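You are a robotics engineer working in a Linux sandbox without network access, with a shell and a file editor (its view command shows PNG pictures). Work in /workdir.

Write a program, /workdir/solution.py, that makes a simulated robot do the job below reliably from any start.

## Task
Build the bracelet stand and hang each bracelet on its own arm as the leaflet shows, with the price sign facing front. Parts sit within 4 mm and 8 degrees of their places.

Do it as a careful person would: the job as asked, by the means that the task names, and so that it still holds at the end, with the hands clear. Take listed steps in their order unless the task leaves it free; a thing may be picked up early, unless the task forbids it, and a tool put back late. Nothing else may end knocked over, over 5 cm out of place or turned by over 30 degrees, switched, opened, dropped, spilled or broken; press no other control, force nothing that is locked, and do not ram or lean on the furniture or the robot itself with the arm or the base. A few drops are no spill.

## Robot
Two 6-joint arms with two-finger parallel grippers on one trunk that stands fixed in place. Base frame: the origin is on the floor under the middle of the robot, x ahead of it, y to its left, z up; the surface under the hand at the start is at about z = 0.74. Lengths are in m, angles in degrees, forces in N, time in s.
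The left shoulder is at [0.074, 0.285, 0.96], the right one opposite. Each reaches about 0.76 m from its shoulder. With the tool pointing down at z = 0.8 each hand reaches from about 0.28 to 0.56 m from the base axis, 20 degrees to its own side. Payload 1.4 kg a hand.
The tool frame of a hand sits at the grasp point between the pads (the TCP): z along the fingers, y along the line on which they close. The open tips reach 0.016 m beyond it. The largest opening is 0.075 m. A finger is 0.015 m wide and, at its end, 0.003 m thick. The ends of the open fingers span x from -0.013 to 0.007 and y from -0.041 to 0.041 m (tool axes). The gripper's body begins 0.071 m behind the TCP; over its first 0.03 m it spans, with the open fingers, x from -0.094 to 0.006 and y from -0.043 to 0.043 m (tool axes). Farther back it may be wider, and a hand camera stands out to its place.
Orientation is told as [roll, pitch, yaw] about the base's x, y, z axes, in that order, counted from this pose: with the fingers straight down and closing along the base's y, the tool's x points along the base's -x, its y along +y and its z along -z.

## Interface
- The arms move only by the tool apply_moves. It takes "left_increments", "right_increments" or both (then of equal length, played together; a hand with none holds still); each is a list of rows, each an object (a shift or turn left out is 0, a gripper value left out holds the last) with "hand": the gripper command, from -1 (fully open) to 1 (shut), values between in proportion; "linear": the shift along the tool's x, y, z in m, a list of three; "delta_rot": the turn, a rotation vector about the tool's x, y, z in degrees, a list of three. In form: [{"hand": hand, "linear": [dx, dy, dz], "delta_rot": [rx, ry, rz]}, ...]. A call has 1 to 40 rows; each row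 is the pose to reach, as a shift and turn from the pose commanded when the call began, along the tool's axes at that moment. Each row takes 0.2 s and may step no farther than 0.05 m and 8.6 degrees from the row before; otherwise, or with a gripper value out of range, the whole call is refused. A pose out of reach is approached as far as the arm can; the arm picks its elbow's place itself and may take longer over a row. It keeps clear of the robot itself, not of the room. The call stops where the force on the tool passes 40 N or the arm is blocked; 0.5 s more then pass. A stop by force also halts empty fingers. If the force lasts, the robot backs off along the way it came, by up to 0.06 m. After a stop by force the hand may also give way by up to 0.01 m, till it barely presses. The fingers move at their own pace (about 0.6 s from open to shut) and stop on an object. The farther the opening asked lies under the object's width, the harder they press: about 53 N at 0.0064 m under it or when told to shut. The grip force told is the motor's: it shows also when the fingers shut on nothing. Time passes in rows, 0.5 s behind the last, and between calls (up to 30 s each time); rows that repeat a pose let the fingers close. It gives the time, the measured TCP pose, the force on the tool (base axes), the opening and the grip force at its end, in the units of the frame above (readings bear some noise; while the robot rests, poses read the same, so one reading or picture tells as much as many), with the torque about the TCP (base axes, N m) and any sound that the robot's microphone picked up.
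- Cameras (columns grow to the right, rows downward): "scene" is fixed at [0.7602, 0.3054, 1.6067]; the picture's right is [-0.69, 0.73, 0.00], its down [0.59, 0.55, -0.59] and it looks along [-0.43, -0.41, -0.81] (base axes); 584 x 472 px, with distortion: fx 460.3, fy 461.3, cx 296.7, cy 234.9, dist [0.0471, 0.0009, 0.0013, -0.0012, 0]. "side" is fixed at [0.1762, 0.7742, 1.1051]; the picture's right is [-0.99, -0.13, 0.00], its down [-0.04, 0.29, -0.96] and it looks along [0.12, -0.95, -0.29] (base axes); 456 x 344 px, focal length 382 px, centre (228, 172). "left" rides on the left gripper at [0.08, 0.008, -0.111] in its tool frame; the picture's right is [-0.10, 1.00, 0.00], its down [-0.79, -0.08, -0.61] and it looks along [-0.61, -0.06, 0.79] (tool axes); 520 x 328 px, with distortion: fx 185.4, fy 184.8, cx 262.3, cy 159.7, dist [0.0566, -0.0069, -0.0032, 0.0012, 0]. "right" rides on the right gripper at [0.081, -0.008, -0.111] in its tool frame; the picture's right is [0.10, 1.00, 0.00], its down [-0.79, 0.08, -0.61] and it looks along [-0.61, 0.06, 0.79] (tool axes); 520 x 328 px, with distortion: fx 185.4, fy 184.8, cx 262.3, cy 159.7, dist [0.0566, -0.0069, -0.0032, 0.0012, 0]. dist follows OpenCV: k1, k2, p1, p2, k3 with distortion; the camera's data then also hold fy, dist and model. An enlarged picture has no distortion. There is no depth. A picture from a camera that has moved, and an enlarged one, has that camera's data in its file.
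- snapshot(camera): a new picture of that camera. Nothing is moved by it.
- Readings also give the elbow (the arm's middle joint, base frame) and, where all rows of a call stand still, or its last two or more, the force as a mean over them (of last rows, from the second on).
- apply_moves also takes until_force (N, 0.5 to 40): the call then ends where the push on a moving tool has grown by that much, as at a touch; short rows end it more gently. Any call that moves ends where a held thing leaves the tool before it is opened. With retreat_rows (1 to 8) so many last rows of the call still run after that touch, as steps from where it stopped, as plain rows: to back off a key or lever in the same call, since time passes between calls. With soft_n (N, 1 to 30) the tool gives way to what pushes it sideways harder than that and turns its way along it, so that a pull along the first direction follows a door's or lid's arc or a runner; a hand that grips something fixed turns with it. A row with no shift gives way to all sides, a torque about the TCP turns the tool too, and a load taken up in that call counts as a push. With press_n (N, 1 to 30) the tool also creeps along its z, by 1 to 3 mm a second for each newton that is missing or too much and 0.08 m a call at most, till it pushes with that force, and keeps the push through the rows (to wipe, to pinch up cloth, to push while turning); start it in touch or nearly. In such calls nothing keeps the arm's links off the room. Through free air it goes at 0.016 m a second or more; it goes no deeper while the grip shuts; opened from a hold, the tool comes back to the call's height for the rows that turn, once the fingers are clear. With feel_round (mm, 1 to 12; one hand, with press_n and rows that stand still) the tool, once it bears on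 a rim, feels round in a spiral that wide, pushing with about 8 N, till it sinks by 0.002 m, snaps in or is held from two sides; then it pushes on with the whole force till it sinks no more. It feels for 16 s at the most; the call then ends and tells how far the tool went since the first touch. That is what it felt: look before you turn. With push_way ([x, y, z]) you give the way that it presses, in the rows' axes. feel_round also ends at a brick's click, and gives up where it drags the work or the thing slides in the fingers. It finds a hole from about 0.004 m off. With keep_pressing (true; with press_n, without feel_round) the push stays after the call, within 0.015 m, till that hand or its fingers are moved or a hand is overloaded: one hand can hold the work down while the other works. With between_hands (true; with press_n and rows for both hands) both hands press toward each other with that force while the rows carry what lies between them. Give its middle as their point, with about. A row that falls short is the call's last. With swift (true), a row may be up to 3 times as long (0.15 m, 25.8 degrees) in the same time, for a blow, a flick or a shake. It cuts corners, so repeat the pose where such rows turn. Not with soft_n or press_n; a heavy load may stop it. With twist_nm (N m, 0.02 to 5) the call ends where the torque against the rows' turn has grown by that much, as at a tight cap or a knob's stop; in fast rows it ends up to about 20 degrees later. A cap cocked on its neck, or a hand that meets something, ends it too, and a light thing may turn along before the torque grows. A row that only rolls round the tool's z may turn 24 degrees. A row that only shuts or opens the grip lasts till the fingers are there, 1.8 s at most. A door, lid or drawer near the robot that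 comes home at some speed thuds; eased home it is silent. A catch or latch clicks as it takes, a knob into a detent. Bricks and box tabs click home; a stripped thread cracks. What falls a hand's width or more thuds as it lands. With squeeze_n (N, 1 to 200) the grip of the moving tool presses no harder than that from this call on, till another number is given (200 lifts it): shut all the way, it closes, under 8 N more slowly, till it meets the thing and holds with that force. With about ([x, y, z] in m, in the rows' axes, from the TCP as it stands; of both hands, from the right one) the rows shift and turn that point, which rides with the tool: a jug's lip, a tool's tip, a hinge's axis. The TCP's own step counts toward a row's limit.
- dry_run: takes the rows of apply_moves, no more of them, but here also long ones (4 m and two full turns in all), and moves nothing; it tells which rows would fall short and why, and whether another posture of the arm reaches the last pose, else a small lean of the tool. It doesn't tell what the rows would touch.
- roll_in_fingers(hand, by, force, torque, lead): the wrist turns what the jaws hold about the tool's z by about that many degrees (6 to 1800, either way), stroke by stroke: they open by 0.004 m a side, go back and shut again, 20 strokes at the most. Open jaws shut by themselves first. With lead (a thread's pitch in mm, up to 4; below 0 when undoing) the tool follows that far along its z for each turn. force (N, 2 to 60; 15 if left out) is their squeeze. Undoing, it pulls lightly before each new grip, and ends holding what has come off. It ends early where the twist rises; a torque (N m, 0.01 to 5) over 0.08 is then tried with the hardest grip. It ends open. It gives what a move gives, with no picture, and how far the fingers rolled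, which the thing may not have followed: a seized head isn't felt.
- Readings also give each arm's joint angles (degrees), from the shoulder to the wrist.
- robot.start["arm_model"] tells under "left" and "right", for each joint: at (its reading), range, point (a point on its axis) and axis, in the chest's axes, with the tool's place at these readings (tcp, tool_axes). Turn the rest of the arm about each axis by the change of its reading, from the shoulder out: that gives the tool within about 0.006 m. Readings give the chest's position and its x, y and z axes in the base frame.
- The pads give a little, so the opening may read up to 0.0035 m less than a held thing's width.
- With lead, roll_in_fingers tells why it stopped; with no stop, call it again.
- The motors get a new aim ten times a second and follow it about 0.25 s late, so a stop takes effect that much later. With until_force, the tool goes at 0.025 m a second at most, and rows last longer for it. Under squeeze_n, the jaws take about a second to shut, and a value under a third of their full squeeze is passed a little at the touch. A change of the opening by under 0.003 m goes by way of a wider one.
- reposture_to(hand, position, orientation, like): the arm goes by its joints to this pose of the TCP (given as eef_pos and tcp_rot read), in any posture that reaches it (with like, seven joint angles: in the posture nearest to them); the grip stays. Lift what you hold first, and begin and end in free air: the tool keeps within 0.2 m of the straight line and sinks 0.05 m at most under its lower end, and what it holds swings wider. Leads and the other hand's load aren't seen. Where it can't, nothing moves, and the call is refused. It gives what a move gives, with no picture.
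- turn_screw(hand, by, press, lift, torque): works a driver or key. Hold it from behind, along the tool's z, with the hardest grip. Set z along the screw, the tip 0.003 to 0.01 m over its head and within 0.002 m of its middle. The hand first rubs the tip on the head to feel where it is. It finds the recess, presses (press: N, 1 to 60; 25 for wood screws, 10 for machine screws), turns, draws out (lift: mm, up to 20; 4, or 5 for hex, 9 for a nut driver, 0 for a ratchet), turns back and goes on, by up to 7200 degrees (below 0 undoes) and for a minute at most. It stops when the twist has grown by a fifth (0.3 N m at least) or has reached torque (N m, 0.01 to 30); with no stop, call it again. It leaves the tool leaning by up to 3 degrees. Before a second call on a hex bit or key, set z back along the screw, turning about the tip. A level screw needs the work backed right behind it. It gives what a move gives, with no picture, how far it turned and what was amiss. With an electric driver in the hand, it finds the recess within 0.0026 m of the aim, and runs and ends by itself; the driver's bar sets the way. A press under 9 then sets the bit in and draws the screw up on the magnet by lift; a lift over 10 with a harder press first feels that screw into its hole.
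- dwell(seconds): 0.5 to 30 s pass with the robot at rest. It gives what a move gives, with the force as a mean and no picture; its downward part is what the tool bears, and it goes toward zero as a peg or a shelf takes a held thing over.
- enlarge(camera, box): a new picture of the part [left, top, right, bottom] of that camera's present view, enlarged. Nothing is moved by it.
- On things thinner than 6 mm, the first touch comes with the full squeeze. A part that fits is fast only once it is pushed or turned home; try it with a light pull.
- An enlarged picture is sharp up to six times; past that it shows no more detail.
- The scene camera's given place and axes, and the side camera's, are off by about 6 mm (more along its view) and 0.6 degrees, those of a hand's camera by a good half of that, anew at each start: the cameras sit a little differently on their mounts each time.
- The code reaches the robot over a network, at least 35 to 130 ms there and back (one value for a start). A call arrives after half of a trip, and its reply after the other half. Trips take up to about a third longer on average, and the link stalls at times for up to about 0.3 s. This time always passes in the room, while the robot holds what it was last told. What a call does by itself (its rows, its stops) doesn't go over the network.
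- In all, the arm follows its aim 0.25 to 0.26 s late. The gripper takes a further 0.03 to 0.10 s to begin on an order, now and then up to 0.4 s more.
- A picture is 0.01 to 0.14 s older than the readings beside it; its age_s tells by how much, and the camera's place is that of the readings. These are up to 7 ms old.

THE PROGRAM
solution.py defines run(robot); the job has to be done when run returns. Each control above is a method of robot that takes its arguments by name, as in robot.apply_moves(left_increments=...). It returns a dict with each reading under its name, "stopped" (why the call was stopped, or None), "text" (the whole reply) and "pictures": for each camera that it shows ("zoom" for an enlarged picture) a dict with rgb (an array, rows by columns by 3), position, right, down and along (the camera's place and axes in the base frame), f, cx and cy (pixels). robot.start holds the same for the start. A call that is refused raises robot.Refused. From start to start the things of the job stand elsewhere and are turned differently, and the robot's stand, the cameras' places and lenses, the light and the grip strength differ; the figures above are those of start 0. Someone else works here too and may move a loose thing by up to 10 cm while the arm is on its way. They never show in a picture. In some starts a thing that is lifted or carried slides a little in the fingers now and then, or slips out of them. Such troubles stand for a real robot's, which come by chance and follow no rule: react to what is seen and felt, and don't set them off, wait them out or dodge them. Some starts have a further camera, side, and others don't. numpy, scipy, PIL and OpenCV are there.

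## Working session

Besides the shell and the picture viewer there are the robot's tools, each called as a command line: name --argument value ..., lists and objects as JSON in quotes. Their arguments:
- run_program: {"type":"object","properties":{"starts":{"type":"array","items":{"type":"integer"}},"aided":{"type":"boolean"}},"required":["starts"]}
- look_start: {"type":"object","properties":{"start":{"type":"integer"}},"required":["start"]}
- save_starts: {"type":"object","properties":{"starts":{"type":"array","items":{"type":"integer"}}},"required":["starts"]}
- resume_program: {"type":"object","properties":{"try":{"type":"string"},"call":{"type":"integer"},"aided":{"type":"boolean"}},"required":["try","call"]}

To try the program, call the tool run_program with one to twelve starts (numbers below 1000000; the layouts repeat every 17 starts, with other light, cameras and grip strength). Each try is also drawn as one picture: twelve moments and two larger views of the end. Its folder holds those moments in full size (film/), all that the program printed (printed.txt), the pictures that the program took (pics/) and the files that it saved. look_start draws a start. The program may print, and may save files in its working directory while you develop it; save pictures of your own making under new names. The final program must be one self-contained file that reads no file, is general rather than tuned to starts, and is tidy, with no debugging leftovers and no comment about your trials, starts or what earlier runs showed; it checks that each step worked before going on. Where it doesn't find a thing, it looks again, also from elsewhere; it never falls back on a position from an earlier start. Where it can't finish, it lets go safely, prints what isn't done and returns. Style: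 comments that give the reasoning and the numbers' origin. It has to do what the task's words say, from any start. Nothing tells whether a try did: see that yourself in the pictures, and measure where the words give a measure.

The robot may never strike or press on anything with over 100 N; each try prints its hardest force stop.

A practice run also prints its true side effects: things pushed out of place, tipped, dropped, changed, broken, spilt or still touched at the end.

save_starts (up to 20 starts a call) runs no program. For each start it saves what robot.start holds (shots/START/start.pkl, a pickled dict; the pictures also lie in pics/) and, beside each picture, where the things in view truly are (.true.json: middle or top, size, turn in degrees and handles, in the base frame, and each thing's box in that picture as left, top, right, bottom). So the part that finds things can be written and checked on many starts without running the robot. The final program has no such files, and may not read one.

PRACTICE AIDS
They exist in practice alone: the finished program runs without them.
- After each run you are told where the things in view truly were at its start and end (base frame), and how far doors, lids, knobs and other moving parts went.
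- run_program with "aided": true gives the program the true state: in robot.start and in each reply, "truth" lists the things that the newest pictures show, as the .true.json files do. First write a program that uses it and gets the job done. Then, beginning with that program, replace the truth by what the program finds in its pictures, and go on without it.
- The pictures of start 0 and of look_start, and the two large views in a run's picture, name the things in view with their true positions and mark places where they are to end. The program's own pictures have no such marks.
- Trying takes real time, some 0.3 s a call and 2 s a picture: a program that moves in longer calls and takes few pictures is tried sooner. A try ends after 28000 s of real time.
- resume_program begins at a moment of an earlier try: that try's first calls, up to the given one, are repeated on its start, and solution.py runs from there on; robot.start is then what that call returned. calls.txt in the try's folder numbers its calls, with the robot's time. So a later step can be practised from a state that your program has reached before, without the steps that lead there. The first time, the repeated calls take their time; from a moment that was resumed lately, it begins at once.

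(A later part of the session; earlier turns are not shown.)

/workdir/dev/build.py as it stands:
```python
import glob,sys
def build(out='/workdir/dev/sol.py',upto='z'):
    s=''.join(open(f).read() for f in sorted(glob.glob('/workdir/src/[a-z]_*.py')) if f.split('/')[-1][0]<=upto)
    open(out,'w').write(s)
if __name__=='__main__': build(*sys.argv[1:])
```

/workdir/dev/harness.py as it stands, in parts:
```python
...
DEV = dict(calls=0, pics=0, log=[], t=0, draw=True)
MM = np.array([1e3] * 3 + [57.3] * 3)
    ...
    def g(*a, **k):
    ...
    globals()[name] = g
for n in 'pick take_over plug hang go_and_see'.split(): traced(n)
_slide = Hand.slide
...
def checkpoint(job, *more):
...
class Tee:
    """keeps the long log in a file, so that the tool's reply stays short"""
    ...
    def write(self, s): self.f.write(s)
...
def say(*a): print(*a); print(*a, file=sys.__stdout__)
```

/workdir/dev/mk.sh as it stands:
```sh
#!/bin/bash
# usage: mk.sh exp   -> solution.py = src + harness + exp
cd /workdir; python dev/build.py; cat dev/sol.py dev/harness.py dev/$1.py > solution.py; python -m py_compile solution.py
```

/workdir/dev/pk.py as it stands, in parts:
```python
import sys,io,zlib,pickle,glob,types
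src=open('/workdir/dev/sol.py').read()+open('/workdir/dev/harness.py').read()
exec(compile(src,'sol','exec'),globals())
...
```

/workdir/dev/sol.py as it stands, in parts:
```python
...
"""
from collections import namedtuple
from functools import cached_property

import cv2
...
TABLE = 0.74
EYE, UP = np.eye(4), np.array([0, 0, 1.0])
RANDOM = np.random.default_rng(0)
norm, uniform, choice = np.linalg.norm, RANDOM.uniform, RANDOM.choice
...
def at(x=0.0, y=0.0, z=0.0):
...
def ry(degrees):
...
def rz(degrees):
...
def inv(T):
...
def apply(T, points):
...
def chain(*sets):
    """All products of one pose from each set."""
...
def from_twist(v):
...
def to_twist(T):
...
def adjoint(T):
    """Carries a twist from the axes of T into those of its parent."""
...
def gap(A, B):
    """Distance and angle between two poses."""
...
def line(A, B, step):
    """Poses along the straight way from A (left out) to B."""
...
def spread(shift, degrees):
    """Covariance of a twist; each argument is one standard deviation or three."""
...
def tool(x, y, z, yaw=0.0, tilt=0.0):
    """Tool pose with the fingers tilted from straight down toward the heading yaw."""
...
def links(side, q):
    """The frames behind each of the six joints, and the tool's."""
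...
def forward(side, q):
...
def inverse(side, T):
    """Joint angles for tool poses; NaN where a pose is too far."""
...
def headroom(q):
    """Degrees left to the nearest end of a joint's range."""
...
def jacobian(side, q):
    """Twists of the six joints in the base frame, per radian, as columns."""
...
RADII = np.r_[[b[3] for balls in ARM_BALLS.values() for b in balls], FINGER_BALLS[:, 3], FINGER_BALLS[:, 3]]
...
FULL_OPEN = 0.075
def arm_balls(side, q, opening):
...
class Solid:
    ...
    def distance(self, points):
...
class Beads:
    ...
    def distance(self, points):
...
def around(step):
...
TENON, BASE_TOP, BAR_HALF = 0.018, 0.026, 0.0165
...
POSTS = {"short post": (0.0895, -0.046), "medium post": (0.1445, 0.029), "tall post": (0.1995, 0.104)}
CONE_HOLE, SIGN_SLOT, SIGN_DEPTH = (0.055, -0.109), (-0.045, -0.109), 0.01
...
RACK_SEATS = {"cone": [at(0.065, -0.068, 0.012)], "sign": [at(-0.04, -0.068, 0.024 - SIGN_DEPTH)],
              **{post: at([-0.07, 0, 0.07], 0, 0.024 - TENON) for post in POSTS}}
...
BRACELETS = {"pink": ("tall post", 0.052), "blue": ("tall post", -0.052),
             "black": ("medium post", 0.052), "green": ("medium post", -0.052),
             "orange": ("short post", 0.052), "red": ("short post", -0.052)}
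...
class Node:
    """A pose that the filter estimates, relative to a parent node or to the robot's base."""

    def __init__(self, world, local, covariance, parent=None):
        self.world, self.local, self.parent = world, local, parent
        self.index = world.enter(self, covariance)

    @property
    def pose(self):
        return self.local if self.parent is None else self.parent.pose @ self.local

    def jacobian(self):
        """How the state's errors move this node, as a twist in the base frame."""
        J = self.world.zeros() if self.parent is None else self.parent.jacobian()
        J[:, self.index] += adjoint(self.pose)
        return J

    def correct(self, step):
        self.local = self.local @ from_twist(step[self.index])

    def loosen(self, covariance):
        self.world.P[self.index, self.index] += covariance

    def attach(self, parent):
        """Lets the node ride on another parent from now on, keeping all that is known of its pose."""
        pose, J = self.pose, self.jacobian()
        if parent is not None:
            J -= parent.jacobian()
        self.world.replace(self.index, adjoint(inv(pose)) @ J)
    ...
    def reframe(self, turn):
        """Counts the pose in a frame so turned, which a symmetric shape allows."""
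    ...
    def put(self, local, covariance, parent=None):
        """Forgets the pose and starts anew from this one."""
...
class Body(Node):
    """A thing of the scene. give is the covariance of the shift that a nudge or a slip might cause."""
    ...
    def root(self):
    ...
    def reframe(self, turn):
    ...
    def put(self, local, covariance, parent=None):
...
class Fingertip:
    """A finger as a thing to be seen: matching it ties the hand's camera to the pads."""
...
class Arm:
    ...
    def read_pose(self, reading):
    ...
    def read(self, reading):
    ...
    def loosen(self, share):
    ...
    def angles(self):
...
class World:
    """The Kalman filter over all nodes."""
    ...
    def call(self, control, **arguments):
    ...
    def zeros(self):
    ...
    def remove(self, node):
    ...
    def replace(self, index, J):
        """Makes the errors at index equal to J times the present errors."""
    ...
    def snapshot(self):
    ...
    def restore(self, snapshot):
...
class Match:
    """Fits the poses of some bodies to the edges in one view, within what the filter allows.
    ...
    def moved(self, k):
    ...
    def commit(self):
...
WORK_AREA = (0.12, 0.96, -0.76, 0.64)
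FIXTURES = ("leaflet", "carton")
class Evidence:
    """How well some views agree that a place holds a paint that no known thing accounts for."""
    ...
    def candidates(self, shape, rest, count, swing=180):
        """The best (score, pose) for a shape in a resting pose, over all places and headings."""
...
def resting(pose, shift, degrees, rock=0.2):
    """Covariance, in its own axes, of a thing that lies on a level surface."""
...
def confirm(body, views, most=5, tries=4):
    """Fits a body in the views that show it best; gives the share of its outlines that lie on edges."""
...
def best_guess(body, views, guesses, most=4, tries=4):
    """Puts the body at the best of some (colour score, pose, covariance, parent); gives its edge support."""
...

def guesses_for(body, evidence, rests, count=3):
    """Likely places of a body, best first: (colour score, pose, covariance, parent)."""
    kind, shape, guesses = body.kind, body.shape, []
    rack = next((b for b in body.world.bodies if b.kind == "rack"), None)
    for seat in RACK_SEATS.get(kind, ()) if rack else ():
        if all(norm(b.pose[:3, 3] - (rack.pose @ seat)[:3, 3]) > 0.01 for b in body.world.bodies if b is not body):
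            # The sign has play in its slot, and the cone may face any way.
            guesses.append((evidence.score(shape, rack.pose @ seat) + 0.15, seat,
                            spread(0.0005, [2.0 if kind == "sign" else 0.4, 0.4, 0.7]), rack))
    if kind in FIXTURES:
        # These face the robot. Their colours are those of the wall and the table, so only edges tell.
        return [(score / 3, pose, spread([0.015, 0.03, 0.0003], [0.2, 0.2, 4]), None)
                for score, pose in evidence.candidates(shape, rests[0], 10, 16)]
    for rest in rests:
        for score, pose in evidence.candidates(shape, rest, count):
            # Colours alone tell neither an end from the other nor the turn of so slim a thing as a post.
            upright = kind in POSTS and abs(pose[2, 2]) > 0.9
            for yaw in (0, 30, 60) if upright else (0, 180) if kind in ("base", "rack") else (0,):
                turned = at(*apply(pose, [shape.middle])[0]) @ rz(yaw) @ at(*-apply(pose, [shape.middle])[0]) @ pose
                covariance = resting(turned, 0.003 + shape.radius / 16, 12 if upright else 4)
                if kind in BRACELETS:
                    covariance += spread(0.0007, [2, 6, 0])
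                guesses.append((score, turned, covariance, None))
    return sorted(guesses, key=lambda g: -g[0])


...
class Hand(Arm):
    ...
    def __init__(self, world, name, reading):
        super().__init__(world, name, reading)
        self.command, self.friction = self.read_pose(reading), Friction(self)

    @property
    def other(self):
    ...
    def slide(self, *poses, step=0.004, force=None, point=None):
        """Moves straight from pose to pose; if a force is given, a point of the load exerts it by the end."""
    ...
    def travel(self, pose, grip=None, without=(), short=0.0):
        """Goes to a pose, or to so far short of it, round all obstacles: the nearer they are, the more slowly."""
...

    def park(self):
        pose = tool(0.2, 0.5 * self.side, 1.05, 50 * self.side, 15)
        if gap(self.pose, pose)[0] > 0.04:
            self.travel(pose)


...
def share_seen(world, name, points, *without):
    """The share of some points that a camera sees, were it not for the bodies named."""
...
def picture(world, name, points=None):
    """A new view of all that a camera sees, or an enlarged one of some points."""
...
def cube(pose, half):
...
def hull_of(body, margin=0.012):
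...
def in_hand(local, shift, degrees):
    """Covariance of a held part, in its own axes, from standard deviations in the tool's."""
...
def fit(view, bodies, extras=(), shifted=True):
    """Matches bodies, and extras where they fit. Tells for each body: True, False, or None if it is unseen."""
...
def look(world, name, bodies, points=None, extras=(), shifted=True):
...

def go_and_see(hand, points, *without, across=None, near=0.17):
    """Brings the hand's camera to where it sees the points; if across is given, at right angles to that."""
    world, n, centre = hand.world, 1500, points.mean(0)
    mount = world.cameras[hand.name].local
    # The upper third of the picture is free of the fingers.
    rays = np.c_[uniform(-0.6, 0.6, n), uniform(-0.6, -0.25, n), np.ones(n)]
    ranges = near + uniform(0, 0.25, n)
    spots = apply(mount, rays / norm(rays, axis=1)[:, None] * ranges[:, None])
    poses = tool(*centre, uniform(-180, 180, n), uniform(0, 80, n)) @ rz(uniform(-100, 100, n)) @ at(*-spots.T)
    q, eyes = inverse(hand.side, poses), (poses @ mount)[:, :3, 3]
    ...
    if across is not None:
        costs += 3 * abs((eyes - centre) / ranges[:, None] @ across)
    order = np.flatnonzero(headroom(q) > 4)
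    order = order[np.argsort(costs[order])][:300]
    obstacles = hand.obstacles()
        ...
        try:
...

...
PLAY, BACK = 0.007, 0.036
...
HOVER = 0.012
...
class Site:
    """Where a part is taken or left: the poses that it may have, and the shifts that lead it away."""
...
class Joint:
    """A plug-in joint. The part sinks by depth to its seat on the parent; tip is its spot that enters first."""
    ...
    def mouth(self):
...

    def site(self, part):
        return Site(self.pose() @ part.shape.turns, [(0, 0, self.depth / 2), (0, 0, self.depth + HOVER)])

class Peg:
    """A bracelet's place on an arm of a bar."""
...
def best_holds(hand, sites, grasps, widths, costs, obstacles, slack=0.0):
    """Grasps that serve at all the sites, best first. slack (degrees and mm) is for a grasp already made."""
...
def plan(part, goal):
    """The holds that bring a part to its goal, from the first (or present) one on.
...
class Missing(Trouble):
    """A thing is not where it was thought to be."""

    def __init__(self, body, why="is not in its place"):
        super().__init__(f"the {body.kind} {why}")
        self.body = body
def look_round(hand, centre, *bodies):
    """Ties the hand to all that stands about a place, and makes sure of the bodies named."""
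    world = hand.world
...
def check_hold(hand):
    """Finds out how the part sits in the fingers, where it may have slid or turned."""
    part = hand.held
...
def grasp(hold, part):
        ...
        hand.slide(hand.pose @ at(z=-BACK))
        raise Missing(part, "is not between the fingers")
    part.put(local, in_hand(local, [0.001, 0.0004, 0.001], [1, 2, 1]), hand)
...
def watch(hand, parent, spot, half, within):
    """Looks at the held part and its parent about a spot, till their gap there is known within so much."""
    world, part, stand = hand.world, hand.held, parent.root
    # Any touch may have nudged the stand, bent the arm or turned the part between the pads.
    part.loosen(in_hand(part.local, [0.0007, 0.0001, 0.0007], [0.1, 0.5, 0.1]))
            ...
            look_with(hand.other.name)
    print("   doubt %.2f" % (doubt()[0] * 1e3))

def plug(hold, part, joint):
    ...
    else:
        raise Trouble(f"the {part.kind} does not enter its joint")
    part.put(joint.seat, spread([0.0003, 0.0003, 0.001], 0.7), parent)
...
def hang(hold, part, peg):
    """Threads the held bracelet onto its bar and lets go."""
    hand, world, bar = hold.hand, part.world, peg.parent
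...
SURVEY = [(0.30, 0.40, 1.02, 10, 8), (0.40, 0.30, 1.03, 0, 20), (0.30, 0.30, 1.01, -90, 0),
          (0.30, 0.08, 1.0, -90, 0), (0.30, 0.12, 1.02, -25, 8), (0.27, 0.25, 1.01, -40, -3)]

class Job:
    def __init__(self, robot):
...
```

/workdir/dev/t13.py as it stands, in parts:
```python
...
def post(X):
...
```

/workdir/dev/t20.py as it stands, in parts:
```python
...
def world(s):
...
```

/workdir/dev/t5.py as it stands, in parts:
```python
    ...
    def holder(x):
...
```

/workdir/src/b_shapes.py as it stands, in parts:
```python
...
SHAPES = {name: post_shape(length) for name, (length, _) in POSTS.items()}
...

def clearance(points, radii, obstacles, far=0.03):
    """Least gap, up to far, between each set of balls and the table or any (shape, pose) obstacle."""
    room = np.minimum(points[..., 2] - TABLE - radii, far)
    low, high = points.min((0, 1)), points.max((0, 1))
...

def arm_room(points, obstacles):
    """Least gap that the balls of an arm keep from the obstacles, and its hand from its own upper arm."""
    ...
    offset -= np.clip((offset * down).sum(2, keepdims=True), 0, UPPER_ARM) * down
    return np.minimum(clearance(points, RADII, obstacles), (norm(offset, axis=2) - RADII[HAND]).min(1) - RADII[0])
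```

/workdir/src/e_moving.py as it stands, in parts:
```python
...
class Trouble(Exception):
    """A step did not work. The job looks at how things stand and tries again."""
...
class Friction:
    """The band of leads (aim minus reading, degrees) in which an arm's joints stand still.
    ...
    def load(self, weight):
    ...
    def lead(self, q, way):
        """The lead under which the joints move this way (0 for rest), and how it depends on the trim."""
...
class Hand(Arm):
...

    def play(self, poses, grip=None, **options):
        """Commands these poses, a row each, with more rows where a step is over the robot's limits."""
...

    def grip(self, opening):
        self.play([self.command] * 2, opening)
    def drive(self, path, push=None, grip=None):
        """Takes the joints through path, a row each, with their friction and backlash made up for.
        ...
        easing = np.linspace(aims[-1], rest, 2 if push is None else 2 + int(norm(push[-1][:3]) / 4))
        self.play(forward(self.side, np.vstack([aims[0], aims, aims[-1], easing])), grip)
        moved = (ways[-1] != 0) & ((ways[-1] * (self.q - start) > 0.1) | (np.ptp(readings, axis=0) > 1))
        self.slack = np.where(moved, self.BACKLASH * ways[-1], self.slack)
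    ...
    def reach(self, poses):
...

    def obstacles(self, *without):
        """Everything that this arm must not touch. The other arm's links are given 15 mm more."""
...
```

```bash
cd /workdir; python - <<'EOF'
def sub(path, old, new, count=1):
    s=open(path).read(); assert old in s, (path, old); open(path,'w').write(s.replace(old,new,count))
def between(path, a, b, new):
    s=open(path).read(); i=s.index(a); j=s.index(b,i) if b else len(s); open(path,'w').write(s[:i]+new+s[j:])

# ---- moving
between('src/e_moving.py','    def play(self','    def grip(self','''    def play(self, poses, grip=None, rehearse=False):
        """Commands these poses, a row each, with more rows where a step is over the robot's limits."""
        steps = [self.command]
        for pose in poses:
            last, twist = steps[-1], to_twist(inv(steps[-1]) @ pose)
            n = int(max(norm(twist[:3]) / 0.048, np.degrees(norm(twist[3:])) / 8.3)) + 1
            steps += [last @ from_twist(twist * i / n) for i in range(1, n + 1)]
        for first in range(1, len(steps), 40):
            twists = [to_twist(inv(self.command) @ pose) for pose in steps[first:first + 40]]
            rows = [{"linear": t[:3].tolist(), "delta_rot": np.degrees(t[3:]).tolist()} for t in twists]
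            if grip is not None:
                rows[0]["hand"] = float(np.clip(1 - 2 * grip / FULL_OPEN, -1, 1))
            arguments = {self.name + "_increments": rows}
            if rehearse and "short by" in self.world.call("dry_run", **arguments)["text"]:
                raise Trouble(f"the {self.name} arm would meet the robot's body")
            reply = self.world.call("apply_moves", **arguments)
            self.command = self.command @ from_twist(twists[-1])
            fault = reply["stopped"] or next((key for key in reply if "out of reach" in key), None)
            if fault:
                self.resume()
                raise Trouble(f"{self.name} arm: {fault}")

    def resume(self):
        """After a stop the command is known no more; it is near where the arm has come to rest."""
        self.command = forward(self.side, self.q + self.friction.lead(self.q, np.zeros(6))[0])
        self.friction.P[:6, :6] += np.diag(Friction.HALF / 2) ** 2

''')
sub('src/e_moving.py','''        self.play(forward(self.side, np.vstack([aims[0], aims, aims[-1], easing])), grip)
''','''        # Near its own body the robot is asked first, since a move that it cuts short loses the command.
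        near = arm_room(arm_balls(self.side, aims, self.opening), [(SHAPES["trunk"], EYE)], False).min() < 0.02
        self.play(forward(self.side, np.vstack([aims[0], aims, aims[-1], easing])), grip, near or headroom(aims).min() < 0)
''')
sub('src/e_moving.py','''    def obstacles(self, *without):''','''    def posture_for(self, goal, tip, askew):
        """Joint angles that put a point of the tool's frame where a goal pose has it.

        Wrist joints that are right within askew degrees are left as they stand.
        """
        q = self.reach(goal)
        q[3:] = np.where(abs(q - self.angles) > askew, q, self.angles)[3:]
        for _ in range(2):
            J, point = jacobian(self.side, q)[:, :3], apply(forward(self.side, q), [tip])[0]
            q[:3] += np.degrees(np.linalg.solve(J[:3] + np.cross(J[3:].T, point).T, apply(goal, [tip])[0] - point))
        return q

    def dip(self, tip):
        """The joint steps that lower a point of the tool's frame by a metre with the shoulder alone."""
        x, y, _ = apply(inv(links(self.side, self.angles * [1, 0, 0, 0, 0, 0])[1]) @ self.pose, [tip])[0]
        return np.array([0, np.degrees(1 / x), 0, 0, 0, 0])

    def line_up(self, goal, tip, height, askew):
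        """Nudges the joints till the shoulder alone, lowering tip by height, would complete the way to a goal.

        A move of all joints ends 1 to 2 mm off, but a joint that is let be stays put. So each is nudged
        only while it reads wrong; 0.06 degrees of yaw or elbow are some 0.4 mm. Tells whether any moved.
        """
        extra = np.zeros(6)
        for count in range(15):
            step = self.posture_for(goal, tip, askew) - height * self.dip(tip) - self.angles
            off, before = abs(step) > [0.06, 0.45, 0.06, askew, askew, askew], self.q
            if not off.any():
                break
            self.drive([self.angles + off * (step + np.sign(step) * extra)])
            extra = np.where(off & (abs(self.q - before) < 0.02), extra + 0.05, extra / 2)
            print("    nudge", (step * off * 100).round(), ((self.q - before) * 100).round())
        return count > 0

    def lower(self, tip, by):
        path = self.angles + np.linspace(0, by, 2 + int(abs(by) / 0.002))[1:, None] * self.dip(tip)
        self.drive(path, 0 * path)

    def obstacles(self, *without):''')
sub('src/b_shapes.py','''def clearance(points, radii, obstacles, far=0.03):
    """Least gap, up to far, between each set of balls and the table or any (shape, pose) obstacle."""
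    room = np.minimum(points[..., 2] - TABLE - radii, far)''','''def clearance(points, radii, obstacles, floor=TABLE, far=0.03):
    """Least gap, up to far, between each set of balls and the floor or any (shape, pose) obstacle."""
    room = np.minimum(points[..., 2] - floor - radii, far)''')
sub('src/b_shapes.py','def arm_room(points, obstacles):','def arm_room(points, obstacles, floor=TABLE):')
sub('src/b_shapes.py','clearance(points, RADII, obstacles), (norm(offset, axis=2)','clearance(points, RADII, obstacles, floor), (norm(offset, axis=2)')
sub('src/e_moving.py','[(SHAPES["trunk"], EYE)], False)','[(SHAPES["trunk"], EYE)], 0)')
EOF
grep -o "dry_run.*" runs/024_start4/calls.txt | head -2; python - <<'EOF'
import pickle,collections,re
R=pickle.load(open('/workdir/runs/024_start4/rec.pkl','rb'))
c=collections.Counter(re.sub(r'[\d.]+','N',t) for s,P,t in R)
for k,v in c.most_common(8): print(v,k[:400])
EOF
```

```text
dry_run
dry_run
308 every row is in reach
5 left hand would fall short: row N, N (row N: the arm would meet the robot's body; short by N m and N degrees; no clear posture reaches the last pose from here; it does with the tool turned by [-N, N, -N] degrees about the base axes)
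4 right hand would fall short: row N, N, N (row N: the arm would meet the robot's body; short by N m and N degrees; no clear posture reaches the last pose from here; it does with the tool turned by [-N, N, N] degrees about the base axes)
3 left hand would fall short: row N, N, N (row N: the arm would meet the robot's body; short by N m and N degrees; no clear posture reaches the last pose from here)
3 left hand would fall short: row N, N, N (row N: the arm would meet the robot's body; short by N m and N degrees; no clear posture reaches the last pose from here; it does with the tool turned by [-N, N, -N] degrees about the base axes)
3 left hand would fall short: row N, N, N, N, N, N, N (row N: the arm would meet the robot's body; short by N m and N degrees; no clear posture reaches the last pose from here; it does with the tool turned by [-N, N, -N] degrees about the base axes)
3 left hand would fall short: row N, N, N, N, N, N (row N: the arm would meet the robot's body; short by N m and N degrees; no clear posture reaches the last pose from here; it does with the tool turned by [-N, N, -N] degrees about the base axes)
3 right hand would fall short: row N, N, N (row N: the arm would meet the robot's body; short by N m and N degrees; no clear posture reaches the last pose from here)
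```

```bash
cd /workdir; cat > dev/ed.py <<'EOF'
def sub(path, old, new, count=1):
    path='/workdir/src/'+path; s=open(path).read(); assert old in s, (path, old); open(path,'w').write(s.replace(old,new,count))
def between(path, a, b, new):
    path='/workdir/src/'+path; s=open(path).read(); i=s.index(a); j=s.index(b,i) if b else len(s); open(path,'w').write(s[:i]+new+s[j:])
EOF
cat > src/h_skills.py <<'EOF'


# ------------------------------------------------------------------------------------- handling a part

class Missing(Trouble):
    """A thing is not where it was thought to be."""

    def __init__(self, body, why="is not in its place"):
        super().__init__(f"the {body.kind} {why}")
        self.body = body


def make_sure(hand, body):
    """Sees a body where it is thought to be, with another camera or from elsewhere if need be."""
    world, spots = hand.world, apply(body.pose, [p for _, p in body.shape.spots])
    for name in (hand.name, "scene", hand.other.name):
        if share_seen(world, name, spots, body) > 0.3 and look(world, name, [body], hull_of(body, 0.025))[body]:
            return
    if not hand.other.held and go_and_see(hand.other, spots, body):
        look(world, hand.other.name, [], extras=neighbours(world, spots.mean(0), body))
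        seen = look(world, hand.other.name, [body], hull_of(body, 0.025))[body]
        hand.other.park()
        if seen:
            return
    raise Missing(body)


def neighbours(world, centre, *without):
    return [b for b in world.bodies if b.kind not in FIXTURES + ("slot",) and b not in without
            and b.shape.distance(apply(inv(b.pose), [centre]))[0] < 0.1][:6]


def look_round(hand, centre, *bodies):
    """Ties the hand to all that stands about a place, and makes sure of the bodies named."""
    for body, seen in look(hand.world, hand.name, bodies, extras=neighbours(hand.world, centre, *bodies)).items():
        if seen is False:
            make_sure(hand, body)


def check_hold(hand):
    """Finds out how the part sits in the fingers, where it may have slid or turned."""
    part = hand.held
    if not hand.grips():
        raise Missing(part, "has slipped out of the fingers")
    part.loosen(in_hand(part.local, [0.001, 0.0001, 0.001], [0.2, 1, 0.2]))
    make_sure(hand, part)


def close_on(hold, part):
    """Brings a hand to a part that stands somewhere or is held by the other hand, and shuts it there.

    Gives the part's pose in the hand.
    """
    hand, world = hold.hand, part.world

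    def aim(back):
        return part.pose @ hold.grasp @ at(z=-back)

    hand.travel(aim(BACK), hold.width + 2 * PLAY, short=0.06)
    look_round(hand, part.pose[:3, 3], part)
    hand.travel(aim(BACK))
    for back in (BACK / 2, 0):
        make_sure(hand, part)
        hand.slide(aim(back))
    # The pads set three of the six freedoms right as they shut.
    local = inv(hold.grasp @ from_twist(to_twist(inv(aim(0)) @ hand.pose) * [1, 0, 1, 0, 1, 0]))
    hand.grip(0)
    hand.width = hold.width
    if not hand.grips() or hand.opening > hold.width + 0.004:
        hand.grip(hold.width + 2 * PLAY)
        hand.slide(hand.pose @ at(z=-BACK))
        raise Missing(part, "is not between the fingers")
    return local


def grasp(hold, part):
    local = close_on(hold, part)
    part.put(local, in_hand(local, [0.001, 0.0004, 0.001], [1, 2, 1]), hold.hand)
    part.give = in_hand(local, [0.012, 0.001, 0.012], [1.5, 10, 1.5])
    hold.hand.load(part)


def let_go(hand):
    hand.load(None)
    hand.grip(hand.width + 2 * PLAY)
    hand.slide(hand.pose @ at(z=-BACK))


def pick(hold, part):
    hand = hold.hand
    hand.other.park()
    grasp(hold, part)
    hand.slide(at(z=0.032) @ hand.pose, step=0.003)
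    check_hold(hand)


def take_over(hold, part):
    giver = hold.hand.other
    hold.hand.park()
    giver.travel(hold.poses[0] @ inv(part.local))
    check_hold(giver)
    grasp(hold, part)
    let_go(giver)
    check_hold(hold.hand)


def shaken(hand, parent):
    """Any touch may have nudged the stand, bent the arm or turned the part between the pads."""
    hand.held.loosen(in_hand(hand.held.local, [0.0007, 0.0001, 0.0007], [0.1, 0.5, 0.1]))
    parent.root.loosen(resting(parent.root.pose, 0.001, 0.3, 0.01))
    hand.loosen(0.3)


def watch(hand, parent, spot, half, within):
    """Looks at the held part and its parent about a spot, till their gap there is known within so much."""
    world, part = hand.world, hand.held

    def look_with(name):
        # The hand's own camera sees a bracelet edge on, so another view may overrule it.
        if share_seen(world, name, cube(spot, half / 2), part, parent) > 0.3:
            look(world, name, [part, parent], cube(spot, half), shifted=part.kind in BRACELETS)

    def doubt():
        A = adjoint(inv(at(*spot[:3, 3])) @ part.pose)[:3]
        values, vectors = np.linalg.eigh(A @ world.doubt(part, parent) @ A.T * np.outer([1, 1, 0.5], [1, 1, 0.5]))
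        return np.sqrt(values[-1]), vectors[:, -1]

    if not hand.grips() or False in look(world, hand.name, [part, parent], cube(spot, half), shifted=False).values():
        check_hold(hand)
        look_round(hand, spot[:3, 3], parent)
        look_with(hand.name)
    for name in (hand.other.name, "scene"):
        if doubt()[0] > within * 0.7:
            look_with(name)
    for _ in range(2):
        if doubt()[0] > within and go_and_see(hand.other, cube(spot, half / 2), part, parent, across=doubt()[1]):
            look_round(hand.other, spot[:3, 3])
            look_with(hand.other.name)
    print("   doubt %.2f" % (doubt()[0] * 1e3))


def plug(hold, part, joint):
    """Sets the held part into its joint, sees it home and lets go."""
    hand, parent, depth = hold.hand, joint.parent, joint.depth
    part.reframe(inv(hold.poses[-1]) @ joint.pose())
    # A degree's turn moves the ends of the sign by all of its slot's play.
    half, askew = (0.04, 0.4) if part.kind == "sign" else (0.02, 1.0)

    def aim(height, shift=(0, 0)):
        return joint.pose(height) @ at(*shift) @ inv(part.local)

    def tip():
        return (part.local @ joint.tip)[:3, 3]

    def offset():
        return apply(inv(joint.pose() @ joint.tip) @ hand.pose, [tip()])[0]

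    def measure(height):
        watch(hand, parent, joint.mouth @ at(z=height), half, 0.0005)
        print("   offset", offset() * 1e3)

    def enter(shift):
        shaken(hand, parent)
        for _ in range(3):
            measure(HOVER / 2)
            if not hand.line_up(aim(depth - joint.lead_in, shift), tip(), HOVER + joint.lead_in, askew):
                break
        for _ in range(2):
            hand.lower(tip(), offset()[2] - depth + 0.005)
            print("   lowered", offset() * 1e3)
            if offset()[2] < depth - 0.003:
                return True
        return False

    def sink():
        for newtons in (0, 4, 8):
            if offset()[2] > 0.001:
                hand.slide(aim(-0.002, offset()[:2] / 2), step=0.002, force=-newtons * UP, point=joint.mouth[:3, 3])
                print("   pushed", newtons, offset() * 1e3)
        shaken(hand, parent)
        measure(0)
        return offset()[2] < 0.003

    hand.other.park()
    hand.travel(aim(depth + HOVER + 0.004), short=0.05)
    check_hold(hand)
    look_round(hand, joint.mouth[:3, 3], parent, part)
    # The soft wrist lets a blocked part skid away from it but not toward it, so the aim is a little short.
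    strut = apply(inv(joint.mouth), [links(hand.side, hand.reach(aim(depth)))[4][:3, 3]])[0]
    short = joint.lead_in / 3 * np.clip(5 * strut[:2] / max(strut[2], 0.01), -1, 1)
    print("   strut", strut * 1e3, short * 1e3)
    hand.travel(aim(depth + HOVER + 0.004))
    for attempt in range(12):
        # Should the sight be a little off, later tries scatter round the aim.
        if enter(short + RANDOM.normal(0, 0.00015 * min(attempt, 5), 2)):
            if sink():
                break
            hand.slide(aim(depth + 0.003, offset()[:2]), aim(depth + HOVER), step=0.002)
        else:
            hand.lower(tip(), offset()[2] - depth - HOVER)
    else:
        raise Trouble(f"the {part.kind} does not enter its joint")
    joint.take(part)
    let_go(hand)
    make_sure(hand, part)


def hang(hold, part, peg):
    """Threads the held bracelet onto its bar and lets go."""
    hand, bar = hold.hand, peg.parent
    local, way = inv(bar.pose) @ hold.poses[-1], peg.site(part).way

    def aim(shift):
        return at(*shift) @ bar.pose @ local @ inv(part.local)

    hand.other.park()
    hand.travel(aim(way[-1]), short=0.05)
    check_hold(hand)
    look_round(hand, bar.pose[:3, 3], bar, part)
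    hand.travel(aim(way[-1]))
    look_round(hand, bar.pose[:3, 3], bar, part)
    shaken(hand, bar)
    watch(hand, bar, bar.pose @ at(np.sign(local[0, 3]) * 0.09), 0.05, 0.0012)
    hand.slide(*[aim(shift) for shift in way[::-1]], aim([0, 0, 0]))
    part.reframe(min(part.shape.turns, key=lambda T: gap(peg.seat, local @ T)[1]))
    peg.take(part)
    let_go(hand)
    make_sure(hand, part)


def set_down(hand):
    """Puts the held part on a free patch of the table."""
    part, world = hand.held, hand.world
    obstacles, n = hand.obstacles(), 300
    places = at(uniform(0.25, 0.6, n), hand.side * uniform(-0.1, 0.55, n), TABLE + 0.002) @ rz(uniform(-180, 180, n))
    poses = chain(places, part.shape.rests, part.shape.turns[::len(part.shape.turns) // 8 + 1])
    balls = part.shape.balls
    poses = poses[clearance(apply(poses, balls[:, :3]), balls[:, 3], obstacles, 0, 0.05) > 0.04]
    # It must lie safely, so the lower its middle the better.
    site = Site(poses, [(0, 0, 0.03)], 100 * (apply(poses, [part.shape.middle])[:, 0, 2] - TABLE))
    holds = best_holds(hand, [site], inv(part.local)[None], np.array([hand.width]), np.zeros(1), obstacles, 1.5)
    if not holds:
        raise Trouble(f"no place to set the {part.kind} down")
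    pose = holds[0].poses[0]
    hand.travel(at(z=0.03) @ pose @ inv(part.local))
    look_round(hand, pose[:3, 3])
    hand.slide(pose @ inv(part.local))
    part.put(at(z=-0.002) @ pose, resting(pose, 0.005, 6))
    let_go(hand)


def drag(post, shift):
    """Shifts the stand over the table by a post that stands in it."""
    world, base = post.world, post.parent
    obstacles = [(SHAPES["trunk"], EYE)] + [(b.shape, b.pose) for b in world.bodies if b is not post]
    grasps, widths, costs = post.shape.grasps(3000)
    # Held low, the post levers least in its hole.
    costs += 30 * (apply(post.pose, grasps[:, :3, 3])[:, 2] - TABLE)
    holds = [h for hand in world.arms for h in best_holds(hand, [Site(post.pose, [shift])], grasps, widths, costs, obstacles)[:1]]
    if not holds:
        raise Trouble("no grasp to shift the stand by")
    hold = min(holds, key=lambda h: h.cost)
    hand, goal = hold.hand, post.pose[:3, 3] + shift
    hand.other.park()
    local = close_on(hold, post)
    for _ in range(3):
        rest = (goal - (hand.pose @ local)[:3, 3]) * [1, 1, 0]
        if norm(rest) > 0.005:
            hand.slide(at(*rest) @ hand.pose, step=0.002, force=0 * UP, point=UP)
    moved = at(*((hand.pose @ local)[:3, 3] - post.pose[:3, 3]) * [1, 1, 0]) @ base.pose
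    base.put(moved, resting(moved, 0.004, 3))
    let_go(hand)
    look_round(hand, goal, base, post)
EOF
python - <<'EOF'
import sys; sys.path.insert(0,'/workdir/dev')
from ed import *
sub('e_moving.py','''        self.command, self.friction = self.read_pose(reading), Friction(self)
''','''        self.command, self.friction, self.width = self.read_pose(reading), Friction(self), 0
''')
sub('e_moving.py','''    def play(self''','''    def load(self, part):
        self.held = part
        self.friction.load(part.shape.weight if part else 0)

    def grips(self):
        """Whether a thing of the expected width is between the fingers, which may read 3.5 mm less."""
        return self.opening > max(self.width / 2, 0.0007) if self.held else self.opening > max(self.width - 0.005, 0.0007)

    def play(self''')
sub('g_planning.py','''    def site(self, part):
        return Site(self.pose()''','''    @property
    def guess(self):
        """The pose of a part in this joint, its covariance and its parent."""
        return self.seat, spread([0.0003, 0.0003, 0.001], 0.7), self.parent

    def take(self, part):
        part.put(*self.guess)
        part.give = spread([0.0005, 0.0005, 0.005], 1.5)

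    def holds(self, part):
        return part.parent is self.parent and gap(part.local @ self.tip, self.seat @ self.tip)[0] < 0.003

    def site(self, part):
        return Site(self.pose()''')
sub('g_planning.py','''    def site(self, part):
        """The ring is let go''','''    @property
    def guess(self):
        return self.seat, spread([0.002, 0.004, 0.001], [4, 5, 8]), self.parent

    def take(self, part):
        part.put(*self.guess)

    def holds(self, part):
        return part.parent is self.parent and abs(part.local[0, 3] - self.seat[0, 3]) < 0.022

    def site(self, part):
        """The ring is let go''')
sub('f_looking.py','def go_and_see(hand, points, *without, across=None, near=0.17):','def go_and_see(hand, points, *without, across=None, floor=TABLE):')
sub('f_looking.py','ranges = near + uniform(0, 0.25, n)','ranges = uniform(0.17, 0.42, n)')
sub('f_looking.py','np.flatnonzero(headroom(q) > 4)','np.flatnonzero((headroom(q) > 4) & (poses[:, 2, 3] > floor + 0.04))')

between('d_finding.py','def guesses_for',None,'''def guesses_for(body, evidence, anyhow):
    """Likely places of a body, best first: (colour score, pose, covariance, parent).

    Unless anyhow, it is taken to stand as it was laid out.
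    """
    kind, shape, guesses = body.kind, body.shape, []
    others = [b for b in body.world.bodies if b is not body]
    if kind in FIXTURES:
        # These face the robot. Their colours are those of the wall and the table, so only edges tell.
        return [(score / 3, pose, spread([0.015, 0.03, 0.0003], [0.2, 0.2, 4]), None)
                for score, pose in evidence.candidates(shape, at(z=TABLE), 10, 16)]
    for rack in (b for b in others if b.kind == "rack"):
        for seat in RACK_SEATS.get(kind, ()):
            if all(gap(b.pose, rack.pose @ seat)[0] > 0.01 for b in others):
                # The sign has play in its slot, and the cone may face any way.
                guesses.append((evidence.score(shape, rack.pose @ seat) + 0.15, seat,
                                spread(0.0005, [2.0 if kind == "sign" else 0.4, 0.4, 0.7]), rack))
    slabs = [b for b in others if b.kind in ("base", "rack")]
    for level in (TABLE, TABLE + 0.025)[:1 + anyhow]:
        for rest in shape.rests if anyhow else shape.rests[:1]:
            for score, pose in evidence.candidates(shape, at(z=level) @ rest, 1 if kind == "base" else 3):
                middle = apply(pose, [shape.middle])[0]
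                borne = any(b.shape.distance(apply(inv(b.pose), [[*middle[:2], TABLE + 0.01]])) < 0 for b in slabs)
                # Colours alone tell neither an end from the other nor the turn of so slim a thing as a post.
                upright = kind in POSTS and abs(pose[2, 2]) > 0.9
                yaws = (0, 30, 60) if upright else (0, 180) if kind in ("base", "rack") else (0,)
                for yaw in yaws * (borne == (level > TABLE)):
                    turned = at(*middle) @ rz(yaw) @ at(*-middle) @ pose
                    covariance = resting(turned, 0.003 + shape.radius / 16, 12 if upright else 4)
                    if kind in BRACELETS:
                        covariance += spread(0.0007, [2, 6, 0])
                    guesses.append((score, turned, covariance, None))
    return sorted(guesses, key=lambda g: -g[0])[:12]
''')
between('i_job.py','class Job',None,'''# Large and tall things are sought first; what they account for is no evidence for the rest.
THINGS = ["base", "rack", "tall post", "medium post", *FIXTURES, "bar 1", "bar 2", "bar 3", *BRACELETS, "sign",
          "short post", "cone"]


class Job:
    def __init__(self, robot):
        self.world = World(robot)
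        self.hands = self.world.arms
        self.things, self.slots = {}, {}
        # The parts that have been handled, with the goals where they may be found.
        self.handled = {}

    def prepare(self):
        """Ties each hand's camera to its fingers and clears the view."""
        world = self.world
        for hand in self.hands:
            x, y, _ = hand.pose[:3, 3]
            hand.drive(hand.between(hand.angles, hand.reach(tool(x - 0.02, y, 1.02, 0, 6)), 0.02)[1:], grip=FULL_OPEN)
            view = picture(world, hand.name, cube(hand.pose, (0.01, 0.05, 0.018)))
            match = Match(view, [Fingertip(hand, 1), Fingertip(hand, -1)], 6, 0.8)
            if match.score > 0.55:
                match.commit()
            world.remove(view)
            hand.park()

    def keep_view(self, hand, points=None):
        view = picture(self.world, hand.name, points)
        view.attach(None)
        return view

    def survey(self):
        """Pictures of the whole table from the free hands; a view that the stand is in the way of is raised."""
        views = []
        for hand in self.hands:
            hand.park()
        for hand in (hand for hand in self.hands if not hand.held):
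            hand.grip(0.004)
            for x, y, z, yaw, tilt in SURVEY:
                poses = tool(x, y * hand.side, z + np.array([0, 0.03, 0.06]), yaw * hand.side, tilt)
                poses = poses[headroom(inverse(hand.side, poses)) > 0]
                for pose in poses[hand.room(inverse(hand.side, poses), hand.obstacles()) > 0.025][:1]:
                    hand.travel(pose)
                    views.append(self.keep_view(hand))
            hand.park()
        return views

    def seek(self, body, views):
        """Puts a body where the views make it likeliest; tells how much of its outline they bear out."""
        evidence, goal = Evidence(views, WORK_AREA, body), self.handled.get(body)
        if body.parent in self.hands:
            n = 300
            slid = at(RANDOM.normal(0, 0.015, n), 0, RANDOM.normal(0, 0.015, n)) @ ry(RANDOM.normal(0, 30, n))
            guesses = [(evidence.score(body.shape, body.parent.pose @ T), T, in_hand(T, [0.004, 0.001, 0.004], [2, 6, 2]),
                        body.parent) for T in slid @ body.local]
            guesses = sorted(guesses, key=lambda g: -g[0])[:8]
        else:
            guesses = guesses_for(body, evidence, goal is not None)
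            if goal is not None:
                guesses.insert(0, (evidence.score(body.shape, goal.parent.pose @ goal.seat) + 0.2, *goal.guess))
        if body.pose[2, 3] > 0:
            guesses.insert(0, (evidence.score(body.shape, body.pose) + 0.1, body.local, body.give / 4, body.parent))
        return best_guess(body, views, guesses, *((12, 10) if body.kind == "base" else (4, 3)))

    def take_stock(self, suspect=None):
        """Finds all things, or finds them again. Where the survey leaves doubt, a hand goes to look closer."""
        world, doubtful = self.world, []
        for view in list(world.views):
            world.remove(view)
        views = self.survey()
        for name in THINGS:
            if name in self.things:
                body = self.things[name]
                if name in FIXTURES or body is not suspect and (body.parent in self.hands or confirm(body, views) > 0.7):
                    continue
            body = self.things[name] = self.things.get(name) or Body(world, name.rstrip(" 123"))
            support = self.seek(body, views)
            print("   seek", name, "%.2f" % support, body.pose[:3, 3] * 1e3)
            if support < 0.75 and name not in FIXTURES:
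                doubtful.append(body)
            self.mark_slot(body)
            if name == "medium post" and not self.handled:
                views.append(picture(world, "scene"))
                match = Match(views[-1], list(world.bodies), 8)
                if match.score > 0.6:
                    match.commit()
        for body in doubtful:
            for _ in range(3):
                spots = apply(body.pose, [p for _, p in body.shape.spots])
                hands = sorted((h for h in self.hands if not h.held), key=lambda h: -h.side * spots[0, 1])
                hand = next((h for h in hands if h.other.park() or go_and_see(h, spots, body, floor=TABLE + 0.1)), None)
                if hand is None or len(views) > 30:
                    break
                views.append(self.keep_view(hand))
                fit(views[-1], [], neighbours(world, spots.mean(0), body))
                support = self.seek(body, views)
                print("   closer", body.kind, "%.2f" % support, body.pose[:3, 3] * 1e3)
                if support > 0.7:
                    break
            self.mark_slot(body)
        for view in views:
            world.remove(view)

    def mark_slot(self, body):
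        """A bracelet that has not been handled stands in a slot of a holder."""
        if body.kind in BRACELETS and body not in self.handled:
            T, slot = body.pose, self.slots.get(body) or Body(self.world, "slot")
            slot.local, self.slots[body] = at(T[0, 3], T[1, 3], TABLE) @ rz(np.degrees(np.arctan2(-T[0, 1], T[1, 1]))), slot

    def steps(self):
        """The leaflet's steps as (part, goal); within a step the place farthest from the robot comes first."""
        things, base = self.things, self.things["base"]
        posts = sorted(POSTS, key=lambda name: -(base.pose @ at(y=POSTS[name][1]))[0, 3])
        # The bars are alike. The farthest suits the farthest post, as the hand must lean for both.
        bars = sorted((things[f"bar {k}"] for k in "123"), key=lambda bar: (bar.parent not in self.hands, -bar.pose[0, 3]))
        mounted = {bar.parent.kind: bar for bar in bars if isinstance(bar.parent, Body)}
        loose = [bar for bar in bars if bar not in mounted.values()]
        bars = {name: mounted.get(name) or loose.pop(0) for name in posts}
        rings = sorted(BRACELETS, key=lambda c: (BRACELETS[c][0] != "tall post", posts.index(BRACELETS[c][0])))
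        return ([(things[name], Joint(base, at(0, POSTS[name][1], BASE_TOP - TENON), TENON, 0.0015)) for name in posts]
                + [(bars[name], Joint(things[name], at(z=POSTS[name][0] - TENON + BAR_HALF), TENON, 0.0015, at(z=-BAR_HALF)))
                   for name in posts]
                + [(things["cone"], Joint(base, at(*CONE_HOLE, BASE_TOP - 0.012), 0.012, 0.001)),
                   (things["sign"], Joint(base, at(*SIGN_SLOT, BASE_TOP - SIGN_DEPTH), SIGN_DEPTH, 0.0005))]
                + [(things[c], Peg(bars[BRACELETS[c][0]], BRACELETS[c][1])) for c in rings])

    def undone(self):
        return [(part, goal) for part, goal in self.steps() if not goal.holds(part)]

    def hardship(self, shift):
        """The cost of the hardest placing that is still to come, were the stand shifted so."""
        world, base = self.world, self.things["base"]
        before, worst = world.snapshot(), 0
        base.local = at(*shift) @ base.local
        for part, goal in self.undone():
            obstacles = [(SHAPES["trunk"], EYE)] + [(b.shape, b.pose) for b in world.bodies if b is not part]
            site, grasps = goal.site(part), part.shape.grasps(1000)
            worst = max(worst, min((h.cost for hand in self.hands for h in best_holds(hand, [site], *grasps, obstacles)),
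                                   default=20))
            goal.take(part)
        world.restore(before)
        return worst

    def make_room(self):
        """Shifts the stand where it stands too near the robot or too far; it must stay within 5 cm."""
        base, now = self.things["base"], self.hardship([0, 0, 0])
        print("   hardship", now)
        if now > 5:
            rim = apply(base.pose, line(at(y=-0.13), at(y=0.13), 0.02)[:, None, :3, 3] + [(x, 0, 0.013) for x in (-0.1, 0, 0.1)])
            others = [(b.shape, b.pose) for b in self.world.bodies if b.root is not base]
            shifts = [s for s in apply(rz(around(90)), [(0.038, 0, 0)])[:, 0] if clearance(rim + s, 0, others).min() > 0.006]
            costs = [self.hardship(shift) for shift in shifts]
            print("   hardship", shifts, costs)
            if costs and min(costs) < now - 1.5:
                drag(self.things["medium post"], shifts[np.argmin(costs)])

    def deliver(self, part, goal):
        for _ in range(6):
            holds = plan(part, goal)
            if part.parent not in self.hands:
                pick(holds[0], part)
                self.handled[part] = goal
            elif len(holds) > 1:
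                take_over(holds[1], part)
            else:
                return (plug if isinstance(goal, Joint) else hang)(holds[0], part, goal)
        raise Trouble(f"the {part.kind} finds no hold that suits its place")

    def recover(self, trouble, failures):
        """Brings the hands and the knowledge of the scene back into order."""
        for hand in self.hands:
            if hand.held and not hand.grips():
                hand.held.attach(None)
                hand.load(None)
            hand.back_off()
        if isinstance(trouble, Missing) or failures > 1:
            self.take_stock(getattr(trouble, "body", None))
        for hand in self.hands:
            if hand.held and failures % 3 == 0:
                set_down(hand)

    def work(self):
        """Goes through the steps; a step that fails is tried again after a new look, up to eight times."""
        trouble, failures, checked, roomy = Missing, 0, False, False
        while failures < 8:
            try:
                if trouble:
                    self.take_stock() if trouble is Missing else self.recover(trouble, failures)
                    trouble = None
                undone = self.undone()
                if not undone:
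                    if checked:
                        return
                    self.take_stock()
                    checked = True
                elif not roomy and undone[0][0].kind not in POSTS:
                    roomy = True
                    self.make_room()
                else:
                    checked = False
                    self.deliver(*undone[0])
                    failures *= len(self.undone()) >= len(undone)
            except Trouble as error:
                print("trouble:", error)
                trouble, failures = error, failures + 1


def run(robot):
    job = Job(robot)
    job.prepare()
    job.work()
''')
sub('e_moving.py','''    def park(self):''','''    def back_off(self):
        """Leaves a tight place the way that is safe there: a part is lifted, empty fingers are drawn back."""
        if self.room(self.angles[None], self.obstacles())[0] < 0.004 and not (self.held and self.held.kind in BRACELETS):
            pose = at(z=0.03) @ self.pose if self.held else self.pose @ at(z=-0.03)
            with suppress(Trouble):
                self.slide(pose)

    def park(self):''')
sub('a_geometry.py','from collections import namedtuple\n','from collections import namedtuple\nfrom contextlib import suppress\n')
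EOF
cat > dev/exp3.py <<'EOF'
_deliver=Job.deliver
def deliver(self,part,goal):
    checkpoint(self); c=DEV['calls']; _deliver(self,part,goal)
    print('DONE',part.kind,DEV['calls']-c,to_twist(inv(goal.seat)@part.local)*MM); DEV['sum'].append(f"{part.kind.split()[0]}:{DEV['calls']-c}")
Job.deliver=deliver
_recover=Job.recover
def recover(self,trouble,failures):
    DEV['sum'].append(f"[c{DEV['calls']} p{DEV['pics']} {trouble}]"); print('RECOVER',DEV['calls'],trouble); _recover(self,trouble,failures)
Job.recover=recover
_run=run
def run(robot):
    DEV['robot']=robot; sys.stdout=Tee(); DEV['sum']=[]
    try: _run(robot)
    except Exception:
        import traceback; say(traceback.format_exc()[-700:])
    say(' '.join(DEV['sum']),'| calls',DEV['calls'],'cpu %.0f'%time.process_time())
EOF
sed -i "s/for n in 'pick take_over plug hang go_and_see'.split()/for n in 'pick take_over plug hang go_and_see set_down drag'.split()/" dev/harness.py
bash dev/mk.sh exp3; python -m pyflakes dev/sol.py 2>/dev/null | head
```

```text
(no output)
```

```bash
cd /workdir; python - <<'EOF'
import sys; sys.path.insert(0,'/workdir/dev')
from ed import *
between('e_moving.py','    def grips(self)','    def play(self','''    def grips(self):
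        """Empty fingers shut to nothing; the thinnest part, the sign, keeps them over 1 mm apart."""
        return self.opening > 0.0007

''')
sub('h_skills.py','if not hand.grips() or hand.opening > hold.width + 0.004:','if not (hand.grips() and hold.width - 0.005 < hand.opening < hold.width + 0.004):')
EOF
grep "slide" runs/022_start4/log.txt | awk '{print $(NF-2)}' | sort -n | uniq -c | head -12; bash dev/mk.sh exp3
```

```text
      7 -1
     13 -0
     11 0
      1 1
     14 2.2
      6 10.1
      2 17.4
      1 17.6
     12 23.1
     18 23.3
     23 29.7
```

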